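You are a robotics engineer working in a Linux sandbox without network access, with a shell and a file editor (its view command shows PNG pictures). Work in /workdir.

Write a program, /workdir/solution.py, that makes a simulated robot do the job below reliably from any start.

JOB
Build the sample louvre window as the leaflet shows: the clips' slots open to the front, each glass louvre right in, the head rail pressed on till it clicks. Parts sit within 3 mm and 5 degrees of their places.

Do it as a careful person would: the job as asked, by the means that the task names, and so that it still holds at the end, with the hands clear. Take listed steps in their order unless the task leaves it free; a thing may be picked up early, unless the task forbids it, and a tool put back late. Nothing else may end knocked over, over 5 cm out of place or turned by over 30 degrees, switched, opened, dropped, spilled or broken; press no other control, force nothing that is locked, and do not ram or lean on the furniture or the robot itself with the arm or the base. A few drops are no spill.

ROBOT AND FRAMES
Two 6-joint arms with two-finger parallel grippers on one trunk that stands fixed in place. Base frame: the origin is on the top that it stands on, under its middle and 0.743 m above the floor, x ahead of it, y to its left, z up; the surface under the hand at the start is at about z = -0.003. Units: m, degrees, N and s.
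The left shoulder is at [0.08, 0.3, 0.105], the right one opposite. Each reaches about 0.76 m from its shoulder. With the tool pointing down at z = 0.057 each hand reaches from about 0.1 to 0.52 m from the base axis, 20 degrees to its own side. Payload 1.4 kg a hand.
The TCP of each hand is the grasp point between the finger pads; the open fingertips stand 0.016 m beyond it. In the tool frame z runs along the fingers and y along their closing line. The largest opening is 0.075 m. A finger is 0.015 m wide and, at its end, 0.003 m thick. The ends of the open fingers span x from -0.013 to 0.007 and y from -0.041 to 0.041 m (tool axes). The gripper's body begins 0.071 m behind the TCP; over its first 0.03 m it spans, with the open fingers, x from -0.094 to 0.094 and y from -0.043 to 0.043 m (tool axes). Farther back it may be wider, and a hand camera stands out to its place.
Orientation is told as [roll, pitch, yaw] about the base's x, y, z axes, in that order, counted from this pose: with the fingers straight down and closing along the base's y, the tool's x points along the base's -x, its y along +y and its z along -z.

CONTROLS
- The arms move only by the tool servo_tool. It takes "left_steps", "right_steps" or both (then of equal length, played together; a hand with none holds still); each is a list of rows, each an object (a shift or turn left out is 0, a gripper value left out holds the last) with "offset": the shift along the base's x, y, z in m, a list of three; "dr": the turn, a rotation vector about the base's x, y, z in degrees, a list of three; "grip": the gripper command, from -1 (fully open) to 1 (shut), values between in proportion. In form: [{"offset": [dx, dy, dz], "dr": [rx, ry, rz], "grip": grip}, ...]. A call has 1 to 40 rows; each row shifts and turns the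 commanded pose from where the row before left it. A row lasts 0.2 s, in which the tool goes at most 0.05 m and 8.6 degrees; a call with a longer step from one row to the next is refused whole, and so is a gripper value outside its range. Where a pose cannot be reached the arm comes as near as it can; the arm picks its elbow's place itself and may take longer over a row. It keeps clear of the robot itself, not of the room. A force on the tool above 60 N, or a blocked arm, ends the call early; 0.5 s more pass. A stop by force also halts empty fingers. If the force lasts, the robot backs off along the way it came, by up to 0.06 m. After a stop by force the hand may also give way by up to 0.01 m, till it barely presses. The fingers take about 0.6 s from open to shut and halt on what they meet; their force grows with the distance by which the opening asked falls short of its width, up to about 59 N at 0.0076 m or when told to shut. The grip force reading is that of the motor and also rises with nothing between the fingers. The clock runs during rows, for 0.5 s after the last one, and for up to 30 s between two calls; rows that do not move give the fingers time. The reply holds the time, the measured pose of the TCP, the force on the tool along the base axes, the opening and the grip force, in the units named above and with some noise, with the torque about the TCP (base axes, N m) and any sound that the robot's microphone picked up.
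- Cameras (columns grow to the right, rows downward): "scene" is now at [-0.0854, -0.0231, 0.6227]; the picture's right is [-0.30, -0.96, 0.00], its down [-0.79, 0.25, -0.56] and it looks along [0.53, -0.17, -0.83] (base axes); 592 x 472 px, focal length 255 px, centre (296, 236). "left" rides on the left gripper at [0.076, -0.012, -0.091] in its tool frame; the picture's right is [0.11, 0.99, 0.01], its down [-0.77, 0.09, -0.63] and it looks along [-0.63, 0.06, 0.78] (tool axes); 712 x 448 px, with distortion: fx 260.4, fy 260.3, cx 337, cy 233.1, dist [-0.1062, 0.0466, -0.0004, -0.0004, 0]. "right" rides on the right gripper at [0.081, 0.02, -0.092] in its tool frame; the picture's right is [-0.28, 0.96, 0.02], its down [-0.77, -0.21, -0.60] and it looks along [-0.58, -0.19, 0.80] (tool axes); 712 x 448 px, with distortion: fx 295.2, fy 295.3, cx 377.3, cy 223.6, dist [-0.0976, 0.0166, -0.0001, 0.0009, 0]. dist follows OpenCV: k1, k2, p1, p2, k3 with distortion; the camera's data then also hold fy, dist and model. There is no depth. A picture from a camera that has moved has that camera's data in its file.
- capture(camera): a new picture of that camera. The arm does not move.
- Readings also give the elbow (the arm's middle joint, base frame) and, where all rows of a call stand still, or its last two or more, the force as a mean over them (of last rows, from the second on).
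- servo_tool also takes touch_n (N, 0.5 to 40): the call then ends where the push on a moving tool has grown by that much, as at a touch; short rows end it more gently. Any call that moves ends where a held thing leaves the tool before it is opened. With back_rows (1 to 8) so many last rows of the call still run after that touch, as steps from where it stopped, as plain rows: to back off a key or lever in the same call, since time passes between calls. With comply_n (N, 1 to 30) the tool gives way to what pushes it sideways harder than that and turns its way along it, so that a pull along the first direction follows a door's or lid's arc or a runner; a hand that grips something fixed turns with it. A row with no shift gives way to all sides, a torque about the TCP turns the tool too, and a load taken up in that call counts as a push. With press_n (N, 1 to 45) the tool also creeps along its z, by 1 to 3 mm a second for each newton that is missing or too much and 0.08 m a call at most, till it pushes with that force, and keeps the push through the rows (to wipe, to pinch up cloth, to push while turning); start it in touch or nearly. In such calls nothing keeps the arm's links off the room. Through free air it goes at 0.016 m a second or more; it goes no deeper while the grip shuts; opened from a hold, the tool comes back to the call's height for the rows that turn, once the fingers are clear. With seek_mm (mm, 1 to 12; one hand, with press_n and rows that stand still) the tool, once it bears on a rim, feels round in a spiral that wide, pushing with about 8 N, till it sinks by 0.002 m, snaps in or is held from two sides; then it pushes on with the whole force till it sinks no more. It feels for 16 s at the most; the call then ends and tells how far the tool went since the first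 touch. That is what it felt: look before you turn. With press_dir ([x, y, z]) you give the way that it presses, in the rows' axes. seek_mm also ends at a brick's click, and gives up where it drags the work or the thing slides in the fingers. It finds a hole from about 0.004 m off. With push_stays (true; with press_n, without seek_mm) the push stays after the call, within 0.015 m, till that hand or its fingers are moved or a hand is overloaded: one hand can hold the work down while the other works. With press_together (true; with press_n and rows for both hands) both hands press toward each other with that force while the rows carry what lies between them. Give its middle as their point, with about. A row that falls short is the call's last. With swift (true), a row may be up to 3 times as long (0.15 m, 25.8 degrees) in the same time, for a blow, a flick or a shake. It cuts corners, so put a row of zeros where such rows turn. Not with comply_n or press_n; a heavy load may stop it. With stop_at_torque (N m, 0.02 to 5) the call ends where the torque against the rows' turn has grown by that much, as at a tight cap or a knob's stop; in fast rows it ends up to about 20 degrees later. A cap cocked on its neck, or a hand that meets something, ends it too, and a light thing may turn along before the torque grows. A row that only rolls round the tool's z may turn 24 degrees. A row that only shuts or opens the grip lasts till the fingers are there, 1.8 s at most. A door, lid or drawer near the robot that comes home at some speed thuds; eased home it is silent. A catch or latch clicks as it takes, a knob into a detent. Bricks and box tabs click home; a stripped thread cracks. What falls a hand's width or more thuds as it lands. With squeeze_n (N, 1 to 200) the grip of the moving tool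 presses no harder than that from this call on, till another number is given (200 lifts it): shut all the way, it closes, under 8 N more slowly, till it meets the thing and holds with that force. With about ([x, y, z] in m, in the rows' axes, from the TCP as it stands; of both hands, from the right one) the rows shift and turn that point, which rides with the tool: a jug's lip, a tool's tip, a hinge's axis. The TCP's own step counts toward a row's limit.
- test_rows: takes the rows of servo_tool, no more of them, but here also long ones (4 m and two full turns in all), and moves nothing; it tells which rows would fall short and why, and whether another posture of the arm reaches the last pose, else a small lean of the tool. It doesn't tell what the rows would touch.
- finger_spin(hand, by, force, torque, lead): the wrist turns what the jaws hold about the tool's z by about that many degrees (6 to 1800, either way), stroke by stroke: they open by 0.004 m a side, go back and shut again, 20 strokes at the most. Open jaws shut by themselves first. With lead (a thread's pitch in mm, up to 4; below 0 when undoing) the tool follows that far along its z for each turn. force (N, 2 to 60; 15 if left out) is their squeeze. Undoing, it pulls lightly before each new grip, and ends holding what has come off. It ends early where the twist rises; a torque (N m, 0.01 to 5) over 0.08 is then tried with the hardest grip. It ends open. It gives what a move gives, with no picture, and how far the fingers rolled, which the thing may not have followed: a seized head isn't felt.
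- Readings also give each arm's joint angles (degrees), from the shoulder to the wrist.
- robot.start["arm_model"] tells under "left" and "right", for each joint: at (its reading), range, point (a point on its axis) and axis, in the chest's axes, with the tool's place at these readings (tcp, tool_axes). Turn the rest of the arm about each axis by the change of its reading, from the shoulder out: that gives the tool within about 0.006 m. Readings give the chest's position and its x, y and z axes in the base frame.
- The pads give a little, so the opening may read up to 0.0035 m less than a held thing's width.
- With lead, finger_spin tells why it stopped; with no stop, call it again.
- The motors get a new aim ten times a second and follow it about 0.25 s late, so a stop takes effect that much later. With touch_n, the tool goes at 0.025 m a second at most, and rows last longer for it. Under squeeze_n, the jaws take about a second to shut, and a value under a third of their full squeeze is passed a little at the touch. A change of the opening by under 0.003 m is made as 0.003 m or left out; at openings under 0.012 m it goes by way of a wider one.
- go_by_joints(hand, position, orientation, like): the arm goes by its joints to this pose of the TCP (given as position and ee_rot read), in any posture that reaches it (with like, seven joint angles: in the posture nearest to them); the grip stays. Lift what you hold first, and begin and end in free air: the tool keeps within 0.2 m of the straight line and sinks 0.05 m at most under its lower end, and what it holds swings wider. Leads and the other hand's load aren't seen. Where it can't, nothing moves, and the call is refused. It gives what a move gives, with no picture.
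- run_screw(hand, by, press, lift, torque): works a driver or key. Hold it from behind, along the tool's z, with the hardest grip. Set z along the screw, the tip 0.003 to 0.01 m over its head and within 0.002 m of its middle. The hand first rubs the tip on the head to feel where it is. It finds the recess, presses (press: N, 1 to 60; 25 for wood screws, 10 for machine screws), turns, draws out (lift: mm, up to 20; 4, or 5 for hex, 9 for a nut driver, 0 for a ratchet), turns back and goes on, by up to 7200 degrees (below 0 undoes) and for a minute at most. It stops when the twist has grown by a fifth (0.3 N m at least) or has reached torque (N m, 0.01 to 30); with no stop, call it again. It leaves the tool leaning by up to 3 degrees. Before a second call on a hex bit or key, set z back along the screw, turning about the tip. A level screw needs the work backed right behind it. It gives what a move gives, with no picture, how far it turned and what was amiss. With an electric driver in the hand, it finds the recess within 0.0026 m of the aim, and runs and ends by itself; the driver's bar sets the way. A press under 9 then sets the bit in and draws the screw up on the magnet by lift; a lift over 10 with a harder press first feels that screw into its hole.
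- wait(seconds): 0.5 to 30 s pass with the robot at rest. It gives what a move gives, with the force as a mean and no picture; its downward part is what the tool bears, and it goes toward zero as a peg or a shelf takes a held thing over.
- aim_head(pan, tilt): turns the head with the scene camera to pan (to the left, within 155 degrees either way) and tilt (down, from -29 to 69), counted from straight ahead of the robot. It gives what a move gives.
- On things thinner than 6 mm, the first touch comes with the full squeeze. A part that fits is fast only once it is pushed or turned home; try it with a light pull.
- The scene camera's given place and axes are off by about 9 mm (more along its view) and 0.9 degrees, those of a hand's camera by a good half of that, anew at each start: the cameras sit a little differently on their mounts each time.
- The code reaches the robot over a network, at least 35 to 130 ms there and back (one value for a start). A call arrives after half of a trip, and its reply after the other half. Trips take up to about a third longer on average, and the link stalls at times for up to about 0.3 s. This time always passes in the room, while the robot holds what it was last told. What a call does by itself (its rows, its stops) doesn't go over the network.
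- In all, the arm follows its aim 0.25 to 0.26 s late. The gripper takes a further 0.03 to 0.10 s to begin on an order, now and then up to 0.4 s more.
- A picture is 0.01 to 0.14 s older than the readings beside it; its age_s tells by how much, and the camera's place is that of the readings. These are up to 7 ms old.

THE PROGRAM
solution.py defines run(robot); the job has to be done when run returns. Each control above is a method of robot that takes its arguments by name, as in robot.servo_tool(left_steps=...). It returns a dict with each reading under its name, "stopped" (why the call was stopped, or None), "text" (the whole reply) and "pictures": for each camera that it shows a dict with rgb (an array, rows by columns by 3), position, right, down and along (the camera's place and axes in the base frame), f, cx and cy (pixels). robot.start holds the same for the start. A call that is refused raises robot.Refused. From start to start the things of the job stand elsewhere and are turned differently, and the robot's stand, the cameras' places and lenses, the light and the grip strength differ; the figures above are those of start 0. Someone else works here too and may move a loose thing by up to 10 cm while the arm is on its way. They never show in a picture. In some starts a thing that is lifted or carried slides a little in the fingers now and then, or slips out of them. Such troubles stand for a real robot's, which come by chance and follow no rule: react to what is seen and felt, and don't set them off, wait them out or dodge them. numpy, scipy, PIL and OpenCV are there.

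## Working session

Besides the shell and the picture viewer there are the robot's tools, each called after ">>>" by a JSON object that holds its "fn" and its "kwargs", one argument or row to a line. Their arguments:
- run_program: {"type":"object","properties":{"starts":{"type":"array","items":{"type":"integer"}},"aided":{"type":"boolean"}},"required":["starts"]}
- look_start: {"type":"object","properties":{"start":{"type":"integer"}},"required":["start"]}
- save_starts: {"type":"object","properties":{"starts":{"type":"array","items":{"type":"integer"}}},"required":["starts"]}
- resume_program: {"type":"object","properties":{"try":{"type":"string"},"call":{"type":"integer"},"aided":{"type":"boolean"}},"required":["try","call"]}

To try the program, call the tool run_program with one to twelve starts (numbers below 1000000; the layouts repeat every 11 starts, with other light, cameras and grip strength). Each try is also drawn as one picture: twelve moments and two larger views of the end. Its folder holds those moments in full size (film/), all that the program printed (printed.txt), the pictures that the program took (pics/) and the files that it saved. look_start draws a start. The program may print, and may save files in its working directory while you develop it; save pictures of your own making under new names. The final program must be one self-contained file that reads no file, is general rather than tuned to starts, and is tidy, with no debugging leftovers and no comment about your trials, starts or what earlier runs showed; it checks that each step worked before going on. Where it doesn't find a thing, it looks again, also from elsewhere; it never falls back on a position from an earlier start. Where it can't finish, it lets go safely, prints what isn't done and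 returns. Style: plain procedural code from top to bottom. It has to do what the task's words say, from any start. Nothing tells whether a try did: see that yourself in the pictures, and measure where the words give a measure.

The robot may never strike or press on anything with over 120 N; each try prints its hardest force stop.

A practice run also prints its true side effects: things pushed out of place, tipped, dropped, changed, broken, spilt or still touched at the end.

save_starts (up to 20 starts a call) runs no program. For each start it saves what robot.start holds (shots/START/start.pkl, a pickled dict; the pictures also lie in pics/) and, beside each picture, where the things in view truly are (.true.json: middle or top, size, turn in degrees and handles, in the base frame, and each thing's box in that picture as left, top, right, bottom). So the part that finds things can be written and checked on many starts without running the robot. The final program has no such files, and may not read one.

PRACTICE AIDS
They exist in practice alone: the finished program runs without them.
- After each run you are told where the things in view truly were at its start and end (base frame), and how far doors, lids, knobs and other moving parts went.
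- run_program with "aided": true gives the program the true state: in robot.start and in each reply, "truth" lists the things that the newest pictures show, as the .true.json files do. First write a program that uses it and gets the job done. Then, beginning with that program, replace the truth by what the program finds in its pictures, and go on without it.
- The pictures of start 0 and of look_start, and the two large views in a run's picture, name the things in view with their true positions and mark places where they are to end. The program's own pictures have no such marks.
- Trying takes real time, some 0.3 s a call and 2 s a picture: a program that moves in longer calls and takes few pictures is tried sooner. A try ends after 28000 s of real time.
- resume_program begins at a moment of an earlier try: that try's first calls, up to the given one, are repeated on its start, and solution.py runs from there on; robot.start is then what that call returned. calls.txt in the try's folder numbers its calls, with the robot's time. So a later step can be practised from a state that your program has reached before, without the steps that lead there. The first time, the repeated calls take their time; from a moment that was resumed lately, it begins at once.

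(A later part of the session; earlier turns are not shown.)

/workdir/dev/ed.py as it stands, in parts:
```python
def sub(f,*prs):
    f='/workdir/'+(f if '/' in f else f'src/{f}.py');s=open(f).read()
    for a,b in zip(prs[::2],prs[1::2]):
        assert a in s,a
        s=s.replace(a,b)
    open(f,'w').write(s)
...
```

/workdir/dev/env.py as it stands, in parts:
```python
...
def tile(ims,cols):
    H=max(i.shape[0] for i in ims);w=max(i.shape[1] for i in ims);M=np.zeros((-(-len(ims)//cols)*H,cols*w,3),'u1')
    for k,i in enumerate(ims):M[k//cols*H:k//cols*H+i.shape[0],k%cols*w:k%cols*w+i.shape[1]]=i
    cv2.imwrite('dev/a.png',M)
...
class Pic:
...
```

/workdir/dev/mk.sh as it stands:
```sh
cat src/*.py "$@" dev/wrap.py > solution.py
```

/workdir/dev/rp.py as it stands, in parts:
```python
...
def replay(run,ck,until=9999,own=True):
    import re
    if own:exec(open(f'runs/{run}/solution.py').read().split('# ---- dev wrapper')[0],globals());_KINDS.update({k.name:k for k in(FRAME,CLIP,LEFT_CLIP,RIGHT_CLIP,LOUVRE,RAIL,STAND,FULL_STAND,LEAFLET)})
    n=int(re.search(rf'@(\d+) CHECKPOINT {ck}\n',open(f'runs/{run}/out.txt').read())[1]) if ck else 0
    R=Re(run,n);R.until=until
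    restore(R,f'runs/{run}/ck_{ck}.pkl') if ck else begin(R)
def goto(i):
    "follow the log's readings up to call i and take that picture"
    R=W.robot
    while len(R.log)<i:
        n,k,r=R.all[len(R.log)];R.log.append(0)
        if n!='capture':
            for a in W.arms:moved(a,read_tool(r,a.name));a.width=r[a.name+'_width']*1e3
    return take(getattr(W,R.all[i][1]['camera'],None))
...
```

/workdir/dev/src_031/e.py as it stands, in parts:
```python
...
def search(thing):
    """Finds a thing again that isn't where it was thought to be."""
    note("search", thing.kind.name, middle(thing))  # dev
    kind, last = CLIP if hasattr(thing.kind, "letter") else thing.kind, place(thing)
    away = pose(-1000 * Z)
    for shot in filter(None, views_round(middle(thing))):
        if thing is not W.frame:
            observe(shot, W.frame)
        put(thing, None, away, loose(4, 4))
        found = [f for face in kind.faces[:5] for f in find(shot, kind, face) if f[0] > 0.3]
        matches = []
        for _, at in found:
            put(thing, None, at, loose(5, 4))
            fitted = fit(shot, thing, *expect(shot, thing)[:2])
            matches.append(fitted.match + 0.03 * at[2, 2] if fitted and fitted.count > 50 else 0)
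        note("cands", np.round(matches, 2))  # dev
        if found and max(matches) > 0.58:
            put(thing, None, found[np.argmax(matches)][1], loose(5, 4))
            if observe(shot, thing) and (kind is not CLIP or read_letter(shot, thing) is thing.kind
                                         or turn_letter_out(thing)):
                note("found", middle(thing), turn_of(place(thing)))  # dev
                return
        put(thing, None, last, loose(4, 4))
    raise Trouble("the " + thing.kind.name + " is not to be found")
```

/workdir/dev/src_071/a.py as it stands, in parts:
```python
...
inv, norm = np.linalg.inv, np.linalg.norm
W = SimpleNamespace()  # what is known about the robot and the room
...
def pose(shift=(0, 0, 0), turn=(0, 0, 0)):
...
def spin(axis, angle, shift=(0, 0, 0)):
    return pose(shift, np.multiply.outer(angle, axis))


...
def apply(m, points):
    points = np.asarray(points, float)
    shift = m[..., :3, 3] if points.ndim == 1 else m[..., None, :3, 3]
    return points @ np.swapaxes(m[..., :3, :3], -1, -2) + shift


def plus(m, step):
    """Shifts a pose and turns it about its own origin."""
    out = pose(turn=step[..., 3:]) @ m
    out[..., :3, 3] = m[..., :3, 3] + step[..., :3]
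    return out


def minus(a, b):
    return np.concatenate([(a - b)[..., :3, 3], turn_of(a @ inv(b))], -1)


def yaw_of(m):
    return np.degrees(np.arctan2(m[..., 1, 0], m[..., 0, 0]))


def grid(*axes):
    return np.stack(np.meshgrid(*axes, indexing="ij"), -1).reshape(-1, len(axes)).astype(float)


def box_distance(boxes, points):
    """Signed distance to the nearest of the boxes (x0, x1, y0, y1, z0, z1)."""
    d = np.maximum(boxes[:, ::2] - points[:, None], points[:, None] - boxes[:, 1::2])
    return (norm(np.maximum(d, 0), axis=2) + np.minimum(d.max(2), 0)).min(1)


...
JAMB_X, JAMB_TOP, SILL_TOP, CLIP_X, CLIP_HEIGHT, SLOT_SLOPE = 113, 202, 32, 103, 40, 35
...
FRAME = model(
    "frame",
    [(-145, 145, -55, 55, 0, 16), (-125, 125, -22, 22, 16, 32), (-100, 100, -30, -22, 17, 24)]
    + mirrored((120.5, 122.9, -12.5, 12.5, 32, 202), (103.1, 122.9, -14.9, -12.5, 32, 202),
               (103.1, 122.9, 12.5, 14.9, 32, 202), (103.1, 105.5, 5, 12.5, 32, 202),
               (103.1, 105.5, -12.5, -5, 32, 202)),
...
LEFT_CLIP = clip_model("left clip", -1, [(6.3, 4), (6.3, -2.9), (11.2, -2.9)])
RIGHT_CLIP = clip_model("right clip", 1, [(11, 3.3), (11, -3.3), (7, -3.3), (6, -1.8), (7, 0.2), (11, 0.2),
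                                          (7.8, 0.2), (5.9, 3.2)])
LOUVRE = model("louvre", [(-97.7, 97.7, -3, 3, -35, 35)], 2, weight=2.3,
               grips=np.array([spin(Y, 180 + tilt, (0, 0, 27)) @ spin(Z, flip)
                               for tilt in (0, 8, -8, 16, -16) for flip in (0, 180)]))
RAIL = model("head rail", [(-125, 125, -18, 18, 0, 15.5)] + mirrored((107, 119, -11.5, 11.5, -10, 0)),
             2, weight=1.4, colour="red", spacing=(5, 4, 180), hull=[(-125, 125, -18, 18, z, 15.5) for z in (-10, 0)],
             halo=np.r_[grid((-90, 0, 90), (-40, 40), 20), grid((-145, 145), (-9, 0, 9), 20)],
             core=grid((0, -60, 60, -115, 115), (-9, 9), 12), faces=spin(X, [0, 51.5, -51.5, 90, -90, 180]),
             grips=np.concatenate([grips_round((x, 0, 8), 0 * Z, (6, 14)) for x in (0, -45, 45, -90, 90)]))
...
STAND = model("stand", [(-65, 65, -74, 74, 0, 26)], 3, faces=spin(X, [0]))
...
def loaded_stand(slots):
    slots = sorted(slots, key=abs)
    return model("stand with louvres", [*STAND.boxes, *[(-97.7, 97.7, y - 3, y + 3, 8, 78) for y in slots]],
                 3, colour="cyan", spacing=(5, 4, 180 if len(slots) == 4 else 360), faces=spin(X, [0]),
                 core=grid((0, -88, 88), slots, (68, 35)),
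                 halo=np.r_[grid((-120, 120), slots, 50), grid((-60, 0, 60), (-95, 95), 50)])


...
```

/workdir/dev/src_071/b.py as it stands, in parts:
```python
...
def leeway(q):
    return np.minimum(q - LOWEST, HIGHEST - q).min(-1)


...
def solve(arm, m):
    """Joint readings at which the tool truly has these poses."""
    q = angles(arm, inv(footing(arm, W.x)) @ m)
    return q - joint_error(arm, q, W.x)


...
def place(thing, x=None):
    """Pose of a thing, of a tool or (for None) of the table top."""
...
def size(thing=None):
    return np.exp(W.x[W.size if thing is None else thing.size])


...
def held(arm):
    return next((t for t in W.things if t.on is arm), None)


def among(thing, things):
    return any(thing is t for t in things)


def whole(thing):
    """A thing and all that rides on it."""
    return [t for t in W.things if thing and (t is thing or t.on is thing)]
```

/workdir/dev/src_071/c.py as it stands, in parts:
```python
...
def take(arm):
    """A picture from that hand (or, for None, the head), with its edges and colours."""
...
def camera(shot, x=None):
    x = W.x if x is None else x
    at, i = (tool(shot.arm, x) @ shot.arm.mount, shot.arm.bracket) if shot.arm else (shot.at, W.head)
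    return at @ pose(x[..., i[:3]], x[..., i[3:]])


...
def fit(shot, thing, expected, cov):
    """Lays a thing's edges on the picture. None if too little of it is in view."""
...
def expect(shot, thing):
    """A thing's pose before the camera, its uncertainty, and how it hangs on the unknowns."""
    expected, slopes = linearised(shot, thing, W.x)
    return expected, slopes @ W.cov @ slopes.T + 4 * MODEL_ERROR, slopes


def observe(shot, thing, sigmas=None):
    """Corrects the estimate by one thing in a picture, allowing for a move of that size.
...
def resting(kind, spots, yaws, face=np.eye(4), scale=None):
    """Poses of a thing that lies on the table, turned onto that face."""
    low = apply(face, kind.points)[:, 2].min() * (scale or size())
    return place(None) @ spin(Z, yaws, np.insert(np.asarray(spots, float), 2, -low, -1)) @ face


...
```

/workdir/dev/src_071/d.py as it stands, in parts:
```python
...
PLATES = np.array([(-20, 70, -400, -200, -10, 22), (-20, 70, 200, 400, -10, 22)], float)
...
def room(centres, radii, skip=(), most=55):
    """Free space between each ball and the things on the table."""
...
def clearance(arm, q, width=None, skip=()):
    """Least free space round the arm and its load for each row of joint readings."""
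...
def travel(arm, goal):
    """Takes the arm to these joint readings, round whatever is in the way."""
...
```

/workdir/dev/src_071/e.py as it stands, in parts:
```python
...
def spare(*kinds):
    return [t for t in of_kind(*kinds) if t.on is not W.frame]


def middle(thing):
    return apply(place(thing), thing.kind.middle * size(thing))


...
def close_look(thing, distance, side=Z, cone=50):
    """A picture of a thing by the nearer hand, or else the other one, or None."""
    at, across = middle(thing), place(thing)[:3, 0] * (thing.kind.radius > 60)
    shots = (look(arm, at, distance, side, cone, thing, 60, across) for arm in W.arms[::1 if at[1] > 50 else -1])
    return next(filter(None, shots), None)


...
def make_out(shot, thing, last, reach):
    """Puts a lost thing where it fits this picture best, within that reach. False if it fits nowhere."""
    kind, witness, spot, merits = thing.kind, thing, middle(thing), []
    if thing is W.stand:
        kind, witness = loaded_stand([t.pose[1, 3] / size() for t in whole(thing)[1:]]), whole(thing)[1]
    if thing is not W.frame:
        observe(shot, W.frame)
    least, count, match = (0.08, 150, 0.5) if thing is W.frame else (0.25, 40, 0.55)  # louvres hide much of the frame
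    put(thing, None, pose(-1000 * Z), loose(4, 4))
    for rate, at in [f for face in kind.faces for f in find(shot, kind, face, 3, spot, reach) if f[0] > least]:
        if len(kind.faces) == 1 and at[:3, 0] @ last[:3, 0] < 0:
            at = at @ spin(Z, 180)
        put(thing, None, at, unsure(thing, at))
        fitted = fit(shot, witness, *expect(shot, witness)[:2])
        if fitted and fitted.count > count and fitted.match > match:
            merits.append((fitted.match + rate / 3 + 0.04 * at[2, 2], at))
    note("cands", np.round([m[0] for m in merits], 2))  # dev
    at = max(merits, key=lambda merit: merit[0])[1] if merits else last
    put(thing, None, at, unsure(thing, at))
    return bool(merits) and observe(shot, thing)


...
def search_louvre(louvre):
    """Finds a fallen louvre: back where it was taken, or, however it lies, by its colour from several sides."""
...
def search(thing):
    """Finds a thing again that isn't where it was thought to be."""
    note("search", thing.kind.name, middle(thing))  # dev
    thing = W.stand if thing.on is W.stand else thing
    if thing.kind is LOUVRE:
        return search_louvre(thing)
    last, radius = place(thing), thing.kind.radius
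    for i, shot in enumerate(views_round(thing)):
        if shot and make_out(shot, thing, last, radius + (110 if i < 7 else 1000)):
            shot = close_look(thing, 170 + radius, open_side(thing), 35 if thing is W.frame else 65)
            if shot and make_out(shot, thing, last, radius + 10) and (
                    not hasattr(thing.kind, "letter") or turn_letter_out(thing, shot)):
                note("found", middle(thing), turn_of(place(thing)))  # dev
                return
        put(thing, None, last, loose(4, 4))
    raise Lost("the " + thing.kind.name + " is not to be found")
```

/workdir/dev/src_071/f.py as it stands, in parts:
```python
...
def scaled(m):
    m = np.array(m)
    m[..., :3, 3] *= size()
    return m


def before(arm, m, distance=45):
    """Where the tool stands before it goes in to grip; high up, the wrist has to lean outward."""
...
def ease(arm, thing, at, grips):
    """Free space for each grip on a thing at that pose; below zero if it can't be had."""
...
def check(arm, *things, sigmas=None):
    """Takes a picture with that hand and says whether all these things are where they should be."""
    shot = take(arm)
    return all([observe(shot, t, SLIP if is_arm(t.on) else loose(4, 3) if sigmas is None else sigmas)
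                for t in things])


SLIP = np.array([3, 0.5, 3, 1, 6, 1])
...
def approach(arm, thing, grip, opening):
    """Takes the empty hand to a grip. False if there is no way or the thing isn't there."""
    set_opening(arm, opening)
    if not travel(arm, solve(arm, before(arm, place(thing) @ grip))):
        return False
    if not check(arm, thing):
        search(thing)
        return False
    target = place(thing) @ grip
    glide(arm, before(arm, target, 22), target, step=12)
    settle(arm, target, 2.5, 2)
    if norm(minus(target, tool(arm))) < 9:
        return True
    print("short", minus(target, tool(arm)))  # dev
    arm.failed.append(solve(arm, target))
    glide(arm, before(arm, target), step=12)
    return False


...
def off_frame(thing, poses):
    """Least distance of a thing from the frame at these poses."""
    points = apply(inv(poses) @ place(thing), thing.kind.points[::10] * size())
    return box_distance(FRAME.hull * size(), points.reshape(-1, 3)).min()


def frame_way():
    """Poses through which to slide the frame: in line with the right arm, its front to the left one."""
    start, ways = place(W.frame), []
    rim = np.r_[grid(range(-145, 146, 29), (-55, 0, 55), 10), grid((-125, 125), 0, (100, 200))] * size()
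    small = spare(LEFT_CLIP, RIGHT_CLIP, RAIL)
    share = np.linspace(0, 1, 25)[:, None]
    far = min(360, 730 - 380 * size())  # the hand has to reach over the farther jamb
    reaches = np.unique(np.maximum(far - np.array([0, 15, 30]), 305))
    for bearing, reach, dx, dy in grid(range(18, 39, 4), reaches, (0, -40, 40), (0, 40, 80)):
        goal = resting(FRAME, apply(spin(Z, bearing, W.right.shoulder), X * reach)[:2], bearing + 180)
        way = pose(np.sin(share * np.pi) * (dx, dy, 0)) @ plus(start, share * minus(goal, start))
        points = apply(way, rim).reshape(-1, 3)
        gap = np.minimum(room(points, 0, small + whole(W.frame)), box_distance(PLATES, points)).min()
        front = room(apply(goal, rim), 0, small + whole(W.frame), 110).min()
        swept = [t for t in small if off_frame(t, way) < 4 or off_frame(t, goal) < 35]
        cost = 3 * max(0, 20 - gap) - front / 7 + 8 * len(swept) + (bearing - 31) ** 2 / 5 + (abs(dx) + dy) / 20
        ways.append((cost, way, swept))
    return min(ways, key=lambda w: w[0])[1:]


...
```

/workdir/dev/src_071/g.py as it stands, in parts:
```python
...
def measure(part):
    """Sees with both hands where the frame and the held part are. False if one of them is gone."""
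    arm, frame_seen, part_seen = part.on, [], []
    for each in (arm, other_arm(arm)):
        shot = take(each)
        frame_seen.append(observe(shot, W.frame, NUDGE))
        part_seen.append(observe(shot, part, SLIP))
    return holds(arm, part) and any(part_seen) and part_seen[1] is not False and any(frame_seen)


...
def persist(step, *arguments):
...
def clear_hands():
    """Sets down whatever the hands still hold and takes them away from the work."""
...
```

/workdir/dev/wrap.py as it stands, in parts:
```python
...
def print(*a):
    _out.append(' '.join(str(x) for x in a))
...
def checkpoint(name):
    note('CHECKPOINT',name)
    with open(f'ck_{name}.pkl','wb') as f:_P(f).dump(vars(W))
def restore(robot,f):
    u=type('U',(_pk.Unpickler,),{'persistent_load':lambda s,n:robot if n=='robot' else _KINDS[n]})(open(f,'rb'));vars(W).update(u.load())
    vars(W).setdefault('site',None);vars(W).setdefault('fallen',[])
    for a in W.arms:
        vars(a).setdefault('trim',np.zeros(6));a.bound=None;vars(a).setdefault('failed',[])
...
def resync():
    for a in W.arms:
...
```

```bash
cd /workdir && cat dev/ed.py; python - <<'E'
import sys;sys.path.insert(0,'dev');from ed import *
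sub('f','''    for bearing, reach, dx, dy in grid(range(18, 39, 4), reaches, (0, -40, 40), (0, 40, 80)):
        goal = resting(FRAME, apply(spin(Z, bearing, W.right.shoulder), X * reach)[:2], bearing + 180)
        way = pose(np.sin(share * np.pi) * (dx, dy, 0)) @ plus(start, share * minus(goal, start))
        points = apply(way, rim).reshape(-1, 3)
        gap = np.minimum(room(points, 0, small + whole(W.frame)), box_distance(PLATES, points)).min()
        front = room(apply(goal, rim), 0, small + whole(W.frame), 110).min()
        swept = [t for t in small if off_frame(t, way) < 4 or off_frame(t, goal) < 35]
        cost = 3 * max(0, 20 - gap) - front / 7 + 8 * len(swept) + (bearing - 31) ** 2 / 5 + (abs(dx) + dy) / 20
''','''    for bearing, reach, *detour in grid(range(18, 39, 4), reaches, (0, -40, 40), (0, -40, 40, -80, 80), 0):
        goal = resting(FRAME, apply(spin(Z, bearing, W.right.shoulder), X * reach)[:2], bearing + 180)
        way = pose(bow * detour) @ plus(start, share * minus(goal, start))
        points = apply(way, rim).reshape(-1, 3)
        gaps = np.minimum(room(points, 0, small + whole(W.frame), 70), box_distance(PLATES, points))
        gap = (gaps.reshape(len(way), -1) - bow * abs(minus(goal, start)[5]) / 4).min()  # it strays as it turns
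        front = room(apply(goal, rim), 0, small + whole(W.frame), 110).min()
        swept = [t for t in small if off_frame(t, way) < 4 or off_frame(t, goal) < 35]
        cost = 3 * max(0, 20 - gap) - front / 7 + 8 * len(swept) + (bearing - 31) ** 2 / 5 + norm(detour, 1) / 20
''','''    share = np.linspace(0, 1, 25)[:, None]
''','''    share = np.linspace(0, 1, 25)[:, None]
    bow = np.sin(share * np.pi)
''')
E
cat > dev/x2.py <<'E'
exec(open('/workdir/dev/rp.py').read())
new=frame_way
import re
src=open('dev/src_071/f.py').read();exec(re.search(r'^def frame_way.*\n(?: .*\n)*',src,re.M)[0]);old=frame_way
for d in sorted(glob.glob('runs/071*')):
    restore(Pic(),d+'/ck_survey.pkl')
    print(d,int(d.split('start')[1])%11,place(W.frame)[:2,3].round(),round(yaw_of(place(W.frame))))
    for f in (old,new):
        t=time.time();way,swept=f();t=time.time()-t
        rim = np.r_[grid(range(-145, 146, 29), (-55, 0, 55), 10), grid((-125, 125), 0, (100, 200))] * size()
        g=[room(apply(w,rim),0,spare(LEFT_CLIP,RIGHT_CLIP,RAIL)+whole(W.frame),200).min() for w in way]
        arm,frame=W.right,W.frame
        x,z=JAMB_X,JAMB_TOP-36
        grips = scaled([spin(Z, yaw, (side * x, 0, z)) @ spin(Y, 180 + tilt) for tilt, side, yaw in grid((0, -12, 12, -24, 24, -36, 36, -50), (-1, 1), (0, 180, 90, 270))])
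        for s in swept: W.things=[u for u in W.things if u is not s] if f is new else W.things
        fine = [(gap > 0) & (leeway(q) > 4) & (clearance(arm, q, 30, whole(frame)) > 8) for gap, q in zip(ease(arm, frame, place(frame), grips), (solve(arm, way @ grip) for grip in grips))]
        reached = np.cumprod(fine, 1).sum(1)
        print('   ',way[-1][:2,3].round(),round(yaw_of(way[-1])),'bulge',(way[12][:2,3]-(way[0][:2,3]+way[-1][:2,3])/2).round(),'gap',round(min(g)),'swept',[s.kind.name[0] for s in swept],'reached',reached.max(),round(t,1))
E
python dev/x2.py
```

```text
def sub(f,*prs):
    f='/workdir/'+(f if '/' in f else f'src/{f}.py');s=open(f).read()
    for a,b in zip(prs[::2],prs[1::2]):
        assert a in s,a
        s=s.replace(a,b)
    open(f,'w').write(s)
def fn(f,*codes):
    "replace top-level functions by name (or append)"
    import re
    f=f'/workdir/src/{f}.py';s=open(f).read()
    for c in codes:
        c=c.strip('\n')+'\n';ns=[n for n in re.findall(r'^def (\w+)',c,re.M) if re.search(rf'^def {n}\(',s,re.M)]
        pat=lambda n:rf'^def {n}\(.*\n(?:(?:[ ].*)?\n)*?(?=\n*(?:^\S|\Z))'
        for n in ns[1:]:s=re.sub('\n\n'+pat(n),'',s,count=1,flags=re.M)
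        s=re.sub(pat(ns[0]),lambda m:c,s,count=1,flags=re.M) if ns else s+'\n\n'+c
    open(f,'w').write(s)
runs/071_start102 3 [506. -91.] 48
    [ 358. -180.] -158 bulge [40.  0.] gap 9 swept ['l', 'r', 'r'] reached 20 1.0
    [ 326. -120.] -146 bulge [ 40. -80.] gap 18 swept ['l', 'r', 'r'] reached 19 1.7
runs/071_start103 4 [ 419. -139.] -149
    [ 334. -166.] -154 bulge [0. 0.] gap 68 swept [] reached 25 1.0
    [ 334. -166.] -154 bulge [0. 0.] gap 68 swept [] reached 25 1.8
runs/071_start104 5 [ 332. -145.] 165
    [ 346. -135.] -150 bulge [0. 0.] gap 133 swept [] reached 25 1.0
    [ 346. -135.] -150 bulge [0. 0.] gap 133 swept [] reached 25 1.6
runs/071_start105 6 [ 373. -172.] -161
    [ 346. -135.] -150 bulge [0. 0.] gap 132 swept ['r'] reached 25 1.0
    [ 346. -135.] -150 bulge [0. 0.] gap 132 swept ['r'] reached 25 1.6
runs/071_start106 7 [ 438. -134.] -134
    [ 326. -146.] -150 bulge [0. 0.] gap 29 swept ['l', 'r'] reached 25 1.0
    [ 326. -146.] -150 bulge [0. 0.] gap 29 swept ['l', 'r'] reached 25 1.6
runs/071_start107 8 [420. -21.] -107
    [ 384. -142.] -154 bulge [ 0. -0.] gap 103 swept [] reached 25 1.0
    [ 384. -142.] -154 bulge [ 0. -0.] gap 103 swept [] reached 25 1.6
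runs/071_start108 9 [ 402. -142.] 71
    [358. -99.] -146 bulge [0. 0.] gap 23 swept ['l', 'l'] reached 24 1.0
    [ 359. -128.] -150 bulge [ 0. 40.] gap 28 swept ['l', 'l'] reached 24 1.7
runs/071_start109 10 [ 428. -131.] 63
    [ 330. -144.] -150 bulge [0. 0.] gap 31 swept ['l'] reached 21 1.0
    [ 350. -183.] -158 bulge [-40.   0.] gap 33 swept ['l'] reached 21 1.7
runs/071_start110 0 [ 321. -164.] -156
    [ 372. -120.] -150 bulge [0. 0.] gap 69 swept [] reached 25 1.0
    [ 372. -120.] -150 bulge [0. 0.] gap 69 swept [] reached 25 1.7
runs/071_start111 1 [ 339. -216.] 141
    [ 384. -142.] -154 bulge [0. 0.] gap 28 swept [] reached 25 1.0
    [ 384. -142.] -154 bulge [0. 0.] gap 28 swept [] reached 25 1.6
runs/071_start112 2 [312. -98.] -129
    [ 346. -135.] -150 bulge [0. 0.] gap 81 swept [] reached 25 0.9
    [ 346. -135.] -150 bulge [0. 0.] gap 81 swept [] reached 25 1.6
runs/071_start113 3 [ 478. -155.] 48
    [ 358. -180.] -158 bulge [0. 0.] gap 19 swept ['l', 'r'] reached 20 0.9
    [ 338. -140.] -150 bulge [ 40. -40.] gap 27 swept ['l', 'r', 'r'] reached 19 1.9
```

```bash
cd /workdir && cat > dev/x3.py <<'E'
exec(open('/workdir/dev/rp.py').read())
ims=[]
for d in [f'runs/071_start{n}' for n in (102,113,108,109,111,106)]:
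    restore(Pic(),d+'/ck_survey.pkl')
    way,swept=frame_way()
    im=np.full((500,560,3),255,'u1')
    P=lambda p:np.c_[(350-p[:,1])/2,(900-p[:,0])/2].astype(np.int32)
    def box(m,b,c):
        pts=apply(m,grid(*b.reshape(3,2)));cv2.polylines(im,[cv2.convexHull(P(pts))],True,c,1)
    for b in PLATES:box(np.eye(4),b,(0,0,0))
    for w in way[::2]:box(w,FRAME.hull[0]*size(),(170,170,255))
    box(way[-1],FRAME.hull[0]*size(),(0,160,0))
    for t in W.things:
        for b in t.kind.hull:box(place(t),b*size(t),(255,0,0) if among(t,swept) else (0,0,0))
    cv2.putText(im,d[-3:],(10,30),0,1,(0,0,0),2)
    ims.append(im)
    rim = np.r_[grid(range(-145, 146, 29), (-55, 0, 55), 10), grid((-125, 125), 0, (100, 200))] * size()
    print(d,way[-1][:2,3].round(),round(yaw_of(way[-1])),[round(room(apply(w,rim),0,spare(LEFT_CLIP,RIGHT_CLIP,RAIL)+whole(W.frame),200).min()) for w in way[::2]])
tile(ims,3)
E
python dev/x3.py
```

```text
runs/071_start102 [ 326. -120.] -146 [96, 92, 64, 39, 40, 41, 46, 70, 105, 123, 110, 72, 18]
runs/071_start113 [ 338. -140.] -150 [54, 51, 45, 29, 28, 36, 42, 60, 92, 117, 115, 90, 49]
runs/071_start108 [ 359. -128.] -150 [28, 42, 38, 51, 72, 73, 63, 76, 103, 133, 130, 112, 89]
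runs/071_start109 [ 350. -183.] -158 [40, 37, 52, 48, 49, 64, 68, 62, 57, 61, 79, 103, 120]
runs/071_start111 [ 384. -142.] -154 [28, 46, 61, 75, 89, 101, 110, 118, 125, 128, 129, 127, 123]
runs/071_start106 [ 326. -146.] -150 [43, 34, 29, 29, 34, 42, 51, 59, 66, 74, 79, 86, 92]
```

View /workdir/dev/a.png

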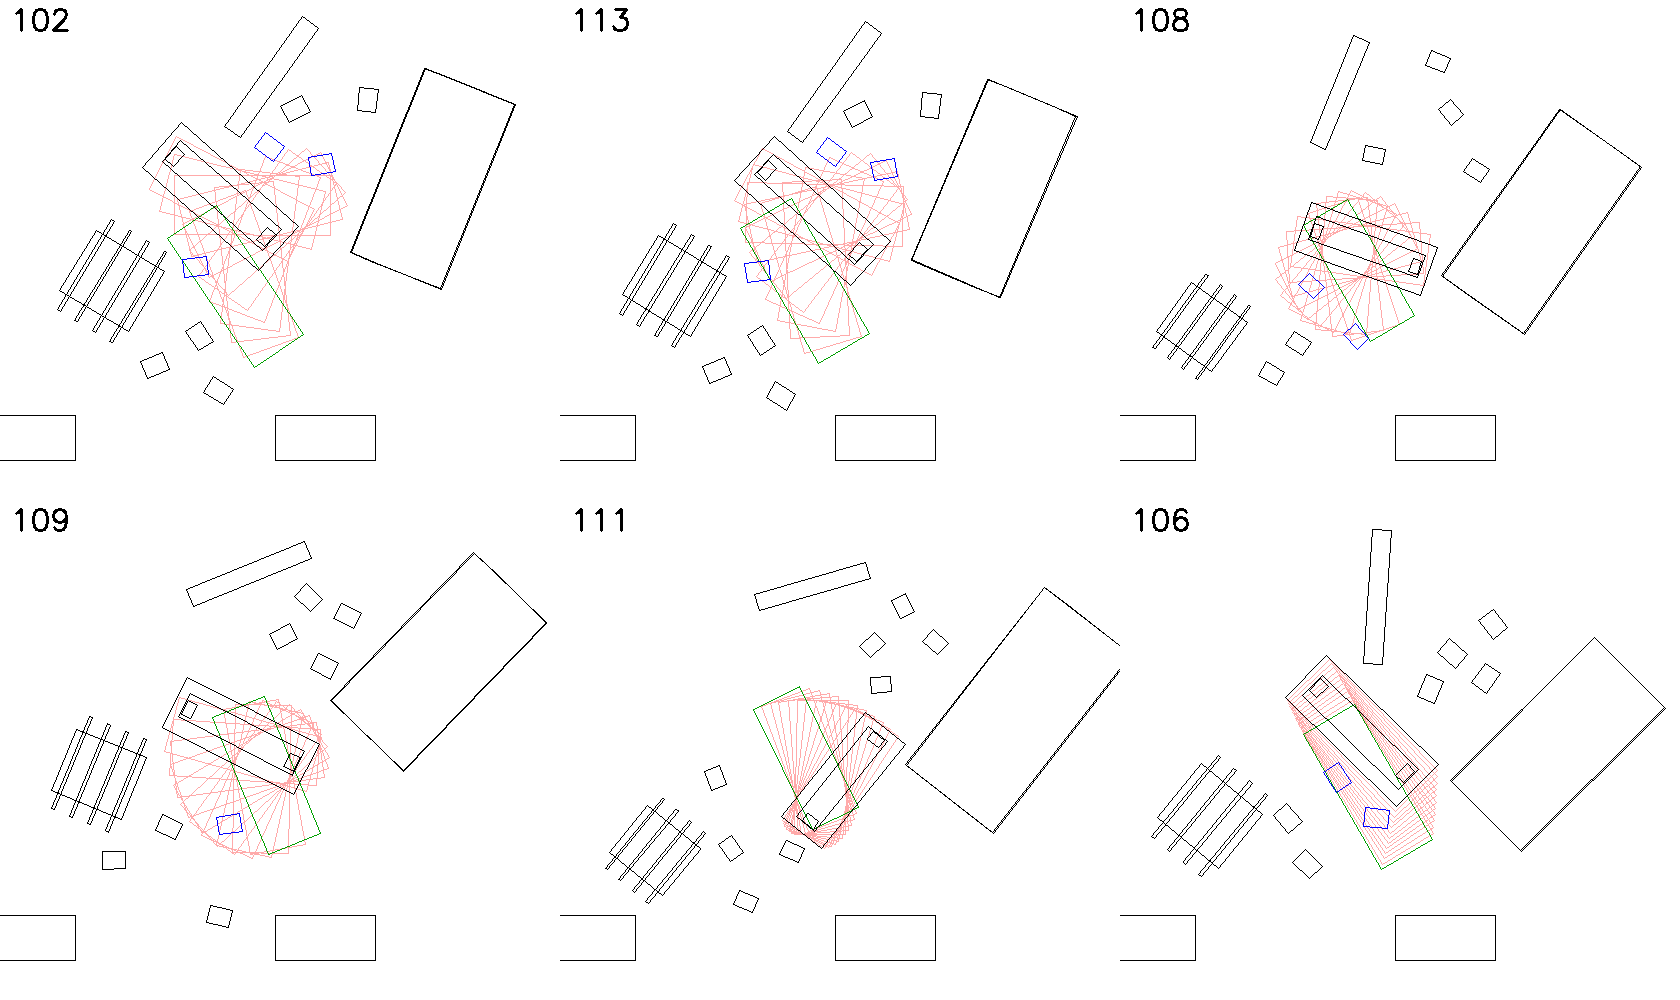

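```bash
cd /workdir && python - <<'E'
import sys;sys.path.insert(0,'dev');from ed import *
sub('f','''        gaps = np.minimum(room(points, 0, small + whole(W.frame), 70), box_distance(PLATES, points))
        gap = (gaps.reshape(len(way), -1) - bow * abs(minus(goal, start)[5]) / 4).min()  # it strays as it turns
''','''        gaps = np.minimum(room(points, 0, small + whole(W.frame), 70), box_distance(PLATES, points)).reshape(25, -1)
        stray = bow * abs(minus(goal, start)[5]) / 4
        tight = 3 * max(0, 20 - gaps.min()) + max(0, 20 - (gaps - stray).min()) / 1.5
''','''        cost = 3 * max(0, 20 - gap) - front / 7''','''        cost = tight - front / 7''')
E
python dev/x3.py; sed -n '/^def by_middle/,/^def plan_scoop/p;/^def hand_over/,/^def take_louvre/p' src/f.py; sed -n '/^def doubt/,$p' src/b.py; sed -n '/^def survey/,/^def open_side/p' src/e.py; sed -n '/^def hides/,$p' src/d.py
```

```text
runs/071_start102 [ 338. -139.] -150 [96, 85, 51, 23, 23, 20, 30, 51, 83, 104, 123, 94, 48]
runs/071_start113 [ 338. -140.] -150 [54, 51, 45, 29, 28, 36, 42, 60, 92, 117, 115, 90, 49]
runs/071_start108 [ 359. -128.] -150 [28, 42, 38, 51, 72, 73, 63, 76, 103, 133, 130, 112, 89]
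runs/071_start109 [ 341. -163.] -154 [40, 37, 44, 39, 43, 52, 51, 45, 55, 77, 104, 128, 109]
runs/071_start111 [ 384. -142.] -154 [28, 46, 61, 75, 89, 101, 110, 118, 125, 128, 129, 127, 123]
runs/071_start106 [ 326. -146.] -150 [43, 34, 29, 29, 34, 42, 51, 59, 66, 74, 79, 86, 92]
def by_middle(grips):
    """Which of these grips hold a louvre by the middle of a long edge, as it has to be for the frame."""
    return (abs(grips[..., 0, 3]) < 25) & (abs(grips[..., 2, 2]) > 0.92)


def plan_scoop(louvre):
def hand_over(thing, grips):
    """Passes a thing to the other hand, which takes it with one of these grips."""
    giver, taker, opening = thing.on, other_arm(thing.on), opening_for(thing, grips[0]) + 2
    grips = W.random.choice(grips, 20000)
    poses = pose(W.random.uniform((200, -40, 200), (420, 140, 400), (len(grips), 3)),
                 Rotation.random(len(grips), W.random).as_rotvec(degrees=True))
    giving, taking = solve(giver, carrying(giver, poses)), solve(taker, poses @ grips)
    slack = np.minimum.reduce([leeway(giving), leeway(taking), giving[:, 1] + 45, taking[:, 1] + 45])
    rest(taker)
    set_opening(taker, opening)
    for i in np.argsort(-slack)[:200]:
        if (slack[i] > 4 and clearance(giver, giving[[i]])[0] > 25 and apart(giver, giving[i], taking[i]) > 6
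                and way_in(taker, (poses @ grips)[[i]], opening)[0] > 20 and travel(giver, giving[i])):
            break
    else:
        raise Trouble("the hands can't meet to pass the " + thing.kind.name)
    note("hand_over", giver.name, poses[i][:3, 3], giving[i], taking[i], apart(giver, giving[i], taking[i]))  # dev
    check(giver, thing)
    reach_in(taker, thing, grips[i], opening)
    set_opening(taker, 0)
    if abs(taker.width - width_across(thing, grips[i])) < 3:
        put(thing, taker, tool(taker) @ inv(grips[i]), SLIP / 2)
    free = other_arm(thing.on)
    set_opening(free, free.width + 22)
    glide(free, tool(free) @ pose(-55 * Z), step=8)
    rest(free)
    check(thing.on, thing)


def take_louvre():
def doubt(thing, sigmas):
    W.cov[thing.index, thing.index] += np.square(sigmas)


def put(thing, on, at, sigmas):
    """Notes that a thing now has this pose and rides on a tool, a thing or the table."""
    thing.on, thing.pose = on, inv(place(on)) @ at
    W.x[thing.index] = W.cov[thing.index] = W.cov[:, thing.index] = 0
    doubt(thing, sigmas)


def new_thing(kind, on, at, sigmas):
    thing = SimpleNamespace(kind=kind, index=unknowns(np.zeros(6)), size=W.size)
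    thing.number = len(W.x) - 6  # dev
    put(thing, on, at, sigmas)
    W.things.append(thing)
    return thing


def held(arm):
    return next((t for t in W.things if t.on is arm), None)


def among(thing, things):
    return any(thing is t for t in things)


def whole(thing):
    """A thing and all that rides on it."""
    return [t for t in W.things if thing and (t is thing or t.on is thing)]
def survey():
    """Finds all things and, by seeing them from many sides, the errors of both arms."""
    raise_arms()
    find_big_things()
    views = []
    for x, y, dx in grid((430, 280, 600), (-540, -400), (0.3, -0.1)):
        shot = None if of_kind(LEAFLET) else look(W.left, (x, y, 100), 560, (dx, 1, 0.6), 25)
        if shot:
            study(shot)
            views.append((shot, camera(shot)))
            if len(views) > 1:
                find_leaflet(views[-2:])
    for distance in (260, 200):
        study(look(W.left, middle(W.stand), distance, thing=W.stand, whim=300))
    rest(W.left)
    for distance in (380, 380, 340, 300, 300):
        study(look(W.right, middle(W.frame), distance, cone=55, thing=W.frame, whim=3000))
    study(look(W.right, middle(W.rail), 280, thing=W.rail))
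    find_clips()
    W.stand.kind, W.unseen = STAND, -50
    for y in STAND_SLOTS:
        new_thing(LOUVRE, W.stand, place(W.stand) @ pose(np.array([0, y, 43]) * size()), (1, 0.7, 0.3, 1, 0.2, 0.3))
    feet = [apply(place(t), t.kind.corners * size(t) * (0.6 if t is W.rail else 1))[:, :2]
            for t in of_kind(FRAME, STAND, RAIL, LEFT_CLIP, RIGHT_CLIP, LEAFLET)]
    W.top = cv2.convexHull(np.float32(np.vstack(feet + [grid(0, (-380, 350))])))
    rest(W.right)


def open_side(thing):
def hides(arm, q, thing):
    """Whether, at these joint readings, a hand's fingers would hide much of a thing from its camera."""
    if thing is None:
        return False
    eye = (links(arm, q, W.x)[-1] @ arm.mount)[:3, 3]
    return behind_balls(*balls(arm, q), apply(place(thing), thing.kind.points * size()), eye).mean() > 0.25


def look(arm, target, distance, side=Z, cone=50, thing=None, whim=5, across=0 * X, askance=0):
    """A picture of a point, taken by that hand from about that distance and side, or None."""
    other, lenses = other_arm(arm), pose(turn=Rotation.random(6000, W.random).as_rotvec(degrees=True))
    aside = W.random.uniform(-askance, askance, len(lenses))
    back = apply(lenses @ spin(Y, aside), (0, 0.25, -0.97))
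    off = np.degrees(np.arccos(np.clip(back @ side / norm(side), -1, 1)))
    lenses[:, :3, 3] = target + back * distance * W.random.uniform(0.9, 1.15, (len(back), 1))
    q = solve(arm, lenses @ inv(arm.mount))
    cost = norm((q - arm.q) * JOINT_COST, axis=1) / 2 + off + abs(aside) / 2 + whim * W.random.random(len(q))
    ranks = np.argsort(cost + 150 * abs(lenses[:, :3, 1] @ across))
    for i in ranks[((leeway(q) > 4) & (q[:, 1] > -25) & (off < cone))[ranks]][:150]:
        gap = min(clearance(arm, q[[i]])[0], apart(arm, q[i], other.q if other.bound is None else other.bound))
        hidden = covered(target + grid((-10, 10), (-10, 10), 10), lenses[i, :3, 3], whole(thing), [other]).any()
        if gap > 25 and not hidden and not hides(arm, q[i], held(other)) and travel(arm, q[i]):
            return take(arm)
    return None
```

```bash
cd /workdir && grep -n "search(\|loaded_stand\|FULL_STAND\|make_out" src/*.py; sed -n '/^def frame_way/,/^def on_site/p' src/f.py
```

```text
src/a.py:182:def loaded_stand(slots):
src/a.py:190:FULL_STAND = loaded_stand(STAND_SLOTS)
src/e.py:98:        for kind in (FRAME, FULL_STAND, RAIL):
src/e.py:103:            W.frame, W.stand, W.rail = (of_kind(kind)[0] for kind in (FRAME, FULL_STAND, RAIL))
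src/e.py:281:def make_out(shot, thing, last, reach):
src/e.py:285:        kind, witness = loaded_stand([t.pose[1, 3] / size() for t in whole(thing)[1:]]), whole(thing)[1]
src/e.py:356:def search(thing):
src/e.py:364:        if shot and make_out(shot, thing, last, radius + (110 if i < 7 else 1000)):
src/e.py:366:            if shot and make_out(shot, thing, last, radius + 10) and (
src/f.py:78:        search(thing)
src/f.py:123:        search(thing)
src/f.py:237:            search(thing)
src/g.py:119:            search(W.frame)
src/g.py:121:    search(part)
src/g.py:281:    search(W.frame)
src/g.py:283:        search(W.fallen.pop())
def frame_way():
    """Poses through which to slide the frame: in line with the right arm, its front to the left one."""
    start, ways = place(W.frame), []
    rim = np.r_[grid(range(-145, 146, 29), (-55, 0, 55), 10), grid((-125, 125), 0, (100, 200))] * size()
    small = spare(LEFT_CLIP, RIGHT_CLIP, RAIL)
    share = np.linspace(0, 1, 25)[:, None]
    bow = np.sin(share * np.pi)
    far = min(360, 730 - 380 * size())  # the hand has to reach over the farther jamb
    reaches = np.unique(np.maximum(far - np.array([0, 15, 30]), 305))
    for bearing, reach, *detour in grid(range(18, 39, 4), reaches, (0, -40, 40), (0, -40, 40, -80, 80), 0):
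        goal = resting(FRAME, apply(spin(Z, bearing, W.right.shoulder), X * reach)[:2], bearing + 180)
        way = pose(bow * detour) @ plus(start, share * minus(goal, start))
        points = apply(way, rim).reshape(-1, 3)
        gaps = np.minimum(room(points, 0, small + whole(W.frame), 70), box_distance(PLATES, points)).reshape(25, -1)
        stray = bow * abs(minus(goal, start)[5]) / 4
        tight = 3 * max(0, 20 - gaps.min()) + max(0, 20 - (gaps - stray).min()) / 1.5
        front = room(apply(goal, rim), 0, small + whole(W.frame), 110).min()
        swept = [t for t in small if off_frame(t, way) < 4 or off_frame(t, goal) < 35]
        cost = tight - front / 7 + 8 * len(swept) + (bearing - 31) ** 2 / 5 + norm(detour, 1) / 20
        ways.append((cost, way, swept))
    return min(ways, key=lambda w: w[0])[1:]


def on_site(shift, turn):
```

```bash
cd /workdir && python - <<'E'
import sys;sys.path.insert(0,'dev');from ed import *
sub('e','''    kind, witness, spot, merits = thing.kind, thing, middle(thing), []
    if thing is W.stand:
        kind, witness = loaded_stand([t.pose[1, 3] / size() for t in whole(thing)[1:]]), whole(thing)[1]
''','''    kind, spot, merits = thing.kind, middle(thing), []
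''','fit(shot, witness, *expect(shot, witness)[:2])','fit(shot, thing, *expect(shot, thing)[:2])',
'''def search(thing):
''','''def search_stand(louvre):
    """Finds a louvre farther along its slot, or else the whole stand at another place."""
    shots = (close_look(louvre, 260, Z + side * place(louvre)[:3, 1], 35) for side in (0.5, -0.5))
    if not any(shot and observe(shot, louvre, (30, 1, 0.5, 1, 0.3, 0.5)) for shot in shots):
        W.stand.kind = loaded_stand([t.pose[1, 3] / size() for t in W.things if t.on is W.stand])
        search(W.stand)
        W.stand.kind = STAND


def search(thing):
''','''    thing = W.stand if thing.on is W.stand else thing
    if thing.kind is LOUVRE:
        return search_louvre(thing)
''','''    if thing.kind is LOUVRE:
        return search_stand(thing) if thing.on is W.stand else search_louvre(thing)
''')
sub('f','''    if not travel(arm, solve(arm, before(arm, place(thing) @ grip))):
        return False
    if not check(arm, thing):
        search(thing)
        return False
''','''    target = place(thing) @ grip
    if not travel(arm, solve(arm, before(arm, target))):
        return False
    if not check(arm, thing):
        search(thing)
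        if norm(minus(place(thing) @ grip, target)) < 6:  # it is there, but can't be made out from this grip
            arm.failed.append(solve(arm, target))
        return False
''')
sub('g','''        part_seen.append(observe(shot, part, SLIP))
''','''        part_seen.append(observe(shot, part, SLIP) or observe(shot, part, np.r_[part.kind.radius / 4, SLIP[1:]]))
''')
E
cat > dev/x1.py <<'E'
exec(open('/workdir/dev/rp.py').read())
import copy
replay('071_start102','R0',own=False)
R=W.robot
L=sorted(spare(LOUVRE), key=lambda t: middle(t)[1])[0]
caps=[i for i in range(227,356) if R.all[i][0]=='capture']
for i in caps[:34]:
    shot=goto(i)
    x,c,p,sp=W.x.copy(),W.cov.copy(),L.pose.copy(),W.stand.pose.copy()
    before_=place(L)
    r=observe(shot,L,(30,1,.5,1,.3,.5))
    d=minus(inv(before_)@place(L),np.eye(4))
    W.x,W.cov=x.copy(),c.copy()
    W.stand.kind=loaded_stand([t.pose[1, 3] / size() for t in W.things if t.on is W.stand])
    last=place(W.stand);out=[]
    note=lambda *a:out.append(a[1])
    r2=make_out(shot,W.stand,last,W.stand.kind.radius+110)
    print(i,R.all[i][1]['camera'],round(norm(camera(shot)[:3,3]-before_[:3,3])),r,d[:3].round(),'| stand',r2,out,minus(place(W.stand),last)[[0,1,5]].round())
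    W.stand.kind=STAND;W.x,W.cov,L.pose,W.stand.pose=x,c,p,sp
E
python dev/x1.py
```

```text
229 left 188 True [36.  1.  0.] | stand False [array([], dtype=float64)] [0. 0. 0.]
230 left 188 True [36.  0.  0.] | stand False [array([], dtype=float64)] [0. 0. 0.]
232 left 242 False [0. 0. 0.] | stand True [array([0.94, 0.87])] [20. 32.  0.]
235 left 187 True [36. -0.  0.] | stand True [array([0.82])] [-1. -0.  0.]
236 left 188 True [36. -0.  0.] | stand False [array([], dtype=float64)] [0. 0. 0.]
237 right 470 False [0. 0. 0.] | stand False [array([], dtype=float64)] [0. 0. 0.]
239 left 235 True [36.  1. -0.] | stand True [array([0.92])] [-2.  1.  0.]
241 left 228 True [37.  2. -0.] | stand True [array([0.92, 0.69])] [-1. -0.  0.]
244 left 197 False [0. 0. 0.] | stand False [array([], dtype=float64)] [0. 0. 0.]
245 left 196 False [0. 0. 0.] | stand True [array([0.72])] [18. 36.  0.]
247 left 228 False [0. 0. 0.] | stand True [array([0.88, 0.69])] [ 0. -3. -0.]
250 left 188 True [36. -0.  0.] | stand True [array([0.71])] [-1.  0.  0.]
251 left 188 True [36. -0.  0.] | stand False [array([], dtype=float64)] [0. 0. 0.]
253 left 227 True [36.  1. -0.] | stand True [array([0.87, 0.82, 0.79])] [-2.  1.  0.]
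256 left 189 True [36. -0.  0.] | stand True [array([0.83])] [-1.  1. -0.]
257 left 188 True [36. -0.  0.] | stand True [array([0.71])] [-1.  0. -0.]
259 left 227 True [24.  2. -0.] | stand True [array([0.91, 0.88])] [-2. -0.  0.]
262 left 190 True [36. -0.  0.] | stand False [array([], dtype=float64)] [0. 0. 0.]
263 left 190 True [36. -0.  0.] | stand True [array([0.84])] [-1.  0. -0.]
264 right 470 False [0. 0. 0.] | stand False [array([], dtype=float64)] [0. 0. 0.]
266 left 239 False [0. 0. 0.] | stand True [array([0.87, 0.85])] [-1. -1.  0.]
268 left 223 True [1. 0. 0.] | stand True [array([1.  , 0.92, 0.79])] [21. 34. -0.]
271 left 188 True [36. -0.  0.] | stand True [array([0.73])] [-1.  0. -0.]
272 left 188 True [36. -0.  0.] | stand False [array([], dtype=float64)] [0. 0. 0.]
273 right 470 False [0. 0. 0.] | stand False [array([], dtype=float64)] [0. 0. 0.]
275 left 218 True [34.  1. -1.] | stand True [array([0.9 , 0.79])] [-0. -1.  0.]
277 left 230 True [86.  1. -0.] | stand True [array([0.87, 0.87])] [-1.  0.  0.]
280 left 189 True [36. -0. -0.] | stand True [array([0.83])] [-1.  0.  0.]
281 left 189 True [36. -0.  0.] | stand True [array([0.82])] [-1.  0.  0.]
282 right 470 False [0. 0. 0.] | stand False [array([], dtype=float64)] [0. 0. 0.]
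284 left 208 True [37.  1.  0.] | stand True [array([0.92, 0.81])] [-2.  0.  0.]
286 left 223 True [37.  1. -0.] | stand True [array([0.78, 0.76, 0.74])] [-1. -1. -0.]
289 left 223 True [37.  1. -0.] | stand True [array([0.8 , 0.72, 0.78])] [-0. -1.  0.]
290 right 470 False [0. 0. 0.] | stand False [array([], dtype=float64)] [0. 0. 0.]
```

```bash
cd /workdir && python - <<'E'
import sys;sys.path.insert(0,'dev');from ed import *
sub('e','''    shots = (close_look(louvre, 260, Z + side * place(louvre)[:3, 1], 35) for side in (0.5, -0.5))
    if not any(shot and observe(shot, louvre, (30, 1, 0.5, 1, 0.3, 0.5)) for shot in shots):
''','''    if not observe(take(W.left), louvre, (30, 1, 0.5, 1, 0.3, 0.5)):
''','''    last, radius = place(thing), thing.kind.radius
''','''    last, radius = place(thing), thing.kind.radius
    distance = 420 if thing is W.stand else 170 + radius  # from nearer, one slot looks like the next
''','close_look(thing, 170 + radius, open_side','close_look(thing, distance, open_side')
E
cat > dev/t5.py <<'E'


def run(robot):
    restore(robot,'/workdir/runs/071_start102/ck_R0.pkl')
    resync()
    persist(fit_louvre, 0)
    checkpoint("G0")
    W.stand.pose = pose((55, -40, 0)) @ W.stand.pose @ spin(Z, 10)
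    persist(take_louvre)
    print(place(W.stand)[:3, 3], held(W.left).number)
    clear_hands()
E
sh dev/mk.sh dev/t5.py
```

```text
(no output)
```

>>> {"fn": "resume_program", "kwargs": {
  "try": "071_start102",
  "call": 226
}}

```text
start 102: the program ran to its end; ended at 662 s after 80 calls; force stops 0; side effects: none; picture: runs/072_start102/film.png
truly, at the start (base frame, m): louvre frame middle [0.484, -0.154, 0.101], turned 48.0 degrees; left blade clip middle [0.679, -0.245, 0.013], turned 29.0 degrees; right blade clip middle [0.696, -0.39, 0.013], turned 84.0 degrees; glass louvre middle [0.367, 0.176, 0.038], turned 149.0 degrees; left blade clip middle [0.363, -0.044, 0.013], turned -173.0 degrees; right blade clip middle [0.603, -0.192, 0.013], turned -36.0 degrees; glass louvre middle [0.346, 0.141, 0.038], turned 149.0 degrees; left blade clip middle [0.115, -0.09, 0.013], turned 148.0 degrees; right blade clip middle [0.225, -0.051, 0.013], turned 123.0 degrees; glass louvre middle [0.324, 0.106, 0.038], turned 149.0 degrees; left blade clip middle [0.166, 0.038, 0.013], turned 21.0 degrees; right blade clip middle [0.567, -0.297, 0.013], turned 10.0 degrees; glass louvre middle [0.303, 0.071, 0.038], turned 149.0 degrees; head rail middle [0.743, -0.197, 0.006], turned 145.0 degrees; blade stand middle [0.335, 0.123, 0.006], turned 149.0 degrees; leaflet middle [0.531, -0.508, 0.116], turned 156.0 degrees
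truly, at the end (base frame, m): louvre frame middle [0.322, -0.155, 0.101], turned -149.0 degrees; left blade clip middle [0.679, -0.245, 0.013], turned 29.0 degrees; right blade clip middle [0.696, -0.39, 0.013], turned 84.0 degrees; glass louvre middle [0.367, 0.176, 0.038], turned 149.0 degrees; left blade clip middle [0.418, -0.098, 0.048], turned -148.0 degrees; right blade clip middle [0.278, -0.402, 0.013], turned 179.0 degrees; glass louvre middle [0.345, 0.141, 0.038], turned 149.0 degrees; left blade clip middle [0.115, -0.09, 0.013], turned 148.0 degrees; right blade clip middle [0.197, -0.061, 0.013], turned 86.0 degrees; glass louvre middle [0.328, 0.103, 0.038], turned 149.0 degrees; left blade clip middle [0.166, 0.038, 0.013], turned 21.0 degrees; right blade clip middle [0.226, -0.212, 0.048], turned -149.0 degrees; glass louvre middle [0.313, -0.142, 0.054], turned 31.0 degrees; head rail middle [0.743, -0.197, 0.006], turned 145.0 degrees; blade stand middle [0.335, 0.123, 0.006], turned 149.0 degrees; leaflet middle [0.531, -0.508, 0.116], turned 156.0 degrees
```

```bash
cd /workdir && cut -c1-140 runs/072_start102/out.txt | grep -v "frame80" | head -70
```

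```text
   #3 l louvre171 m0.15 n172 s2
  @3 search louvre [304.7   72.47  42.12]
   #4 l louvre171 m0.85 n134 s576
   #7 l louvre171 m0.81 n152 s0
  @9 picked louvre 6.1000000000000005 [ 0.53  0.87  0.08  0.38  0.23 -0.01]
   #11 l louvre171 m0.78 n104 s1
  @11 grip [ 0.18  0.81 -0.96  0.37  0.96 -0.05]
   #15 l louvre171 m0.79 n102 s4
   #16 r louvre171 m0.77 n236 s12
   #18 l louvre171 m0.76 n104 s4
   #19 r louvre171 m0.78 n270 s11
  @22 nearest [-0.1  -1.43  0.11 -0.34  0.03 -0.05]
   #25 l louvre171 m0.84 n101 s66
   #26 r louvre171 m0.84 n244 s6
  @26 proud louvre [  1.25   0.14 -11.85  -0.43   0.09  -0.23]
   #28 l louvre171 m0.79 n103 s3
   #29 r louvre171 m0.88 n178 s3
  @29 proud louvre [ 1.27  0.49 -1.36 -0.2  -0.08 -0.19]
  @29 proud louvre [ 1.27  0.49 -1.36 -0.2  -0.08 -0.19]
   #33 r louvre171 m0.88 n238 s7
  @33 seated louvre [ 0.93 -0.05 -0.95 -0.5  -0.19  0.18]
  @33 own 143 0.81
  @34 CHECKPOINT G0
   #37 l louvre165 m0.63 n105 s543
  @39 picked louvre 6.1000000000000005 [ 1.29 -0.78  1.57  0.18 -0.42  0.03]
   #41 l louvre165 m0.79 n102 s2
  @41 grip [-1.64  1.06 -2.83  0.31  0.28 -0.2 ]
[391.56  84.92  -3.5 ] 165
   #43 l louvre165 m0.79 n101 s0
   #48 l louvre165 m0.34 n108 s5
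  @48 search louvre [386.48  69.62  42.77]
   #49 l louvre165 m0.10 n167 s0
  @49 search stand with louvres [391.52  84.91  38.46]
  @50 cands []
  @51 cands []
  @53 cands []
  @55 cands []
  @58 cands [1.04 0.95]
   #58 s stand w86 m0.79 n242 s0
  @60 cands []
  @62 cands []
  @64 cands []
  @66 cands []
  @68 cands [0.81]
   #68 l stand w86 m0.67 n397 s2
  @70 cands []
  @72 cands []
  @74 cands []
  @76 cands [0.86]
   #76 l stand w86 m0.72 n489 s1
  @78 cands [0.74 0.74]
   #78 l stand w86 m0.57 n244 s8
  @78 found [331.74 125.26  38.74] [  0.01   0.03 148.37]
cpu 23 real 117 calls 81
```

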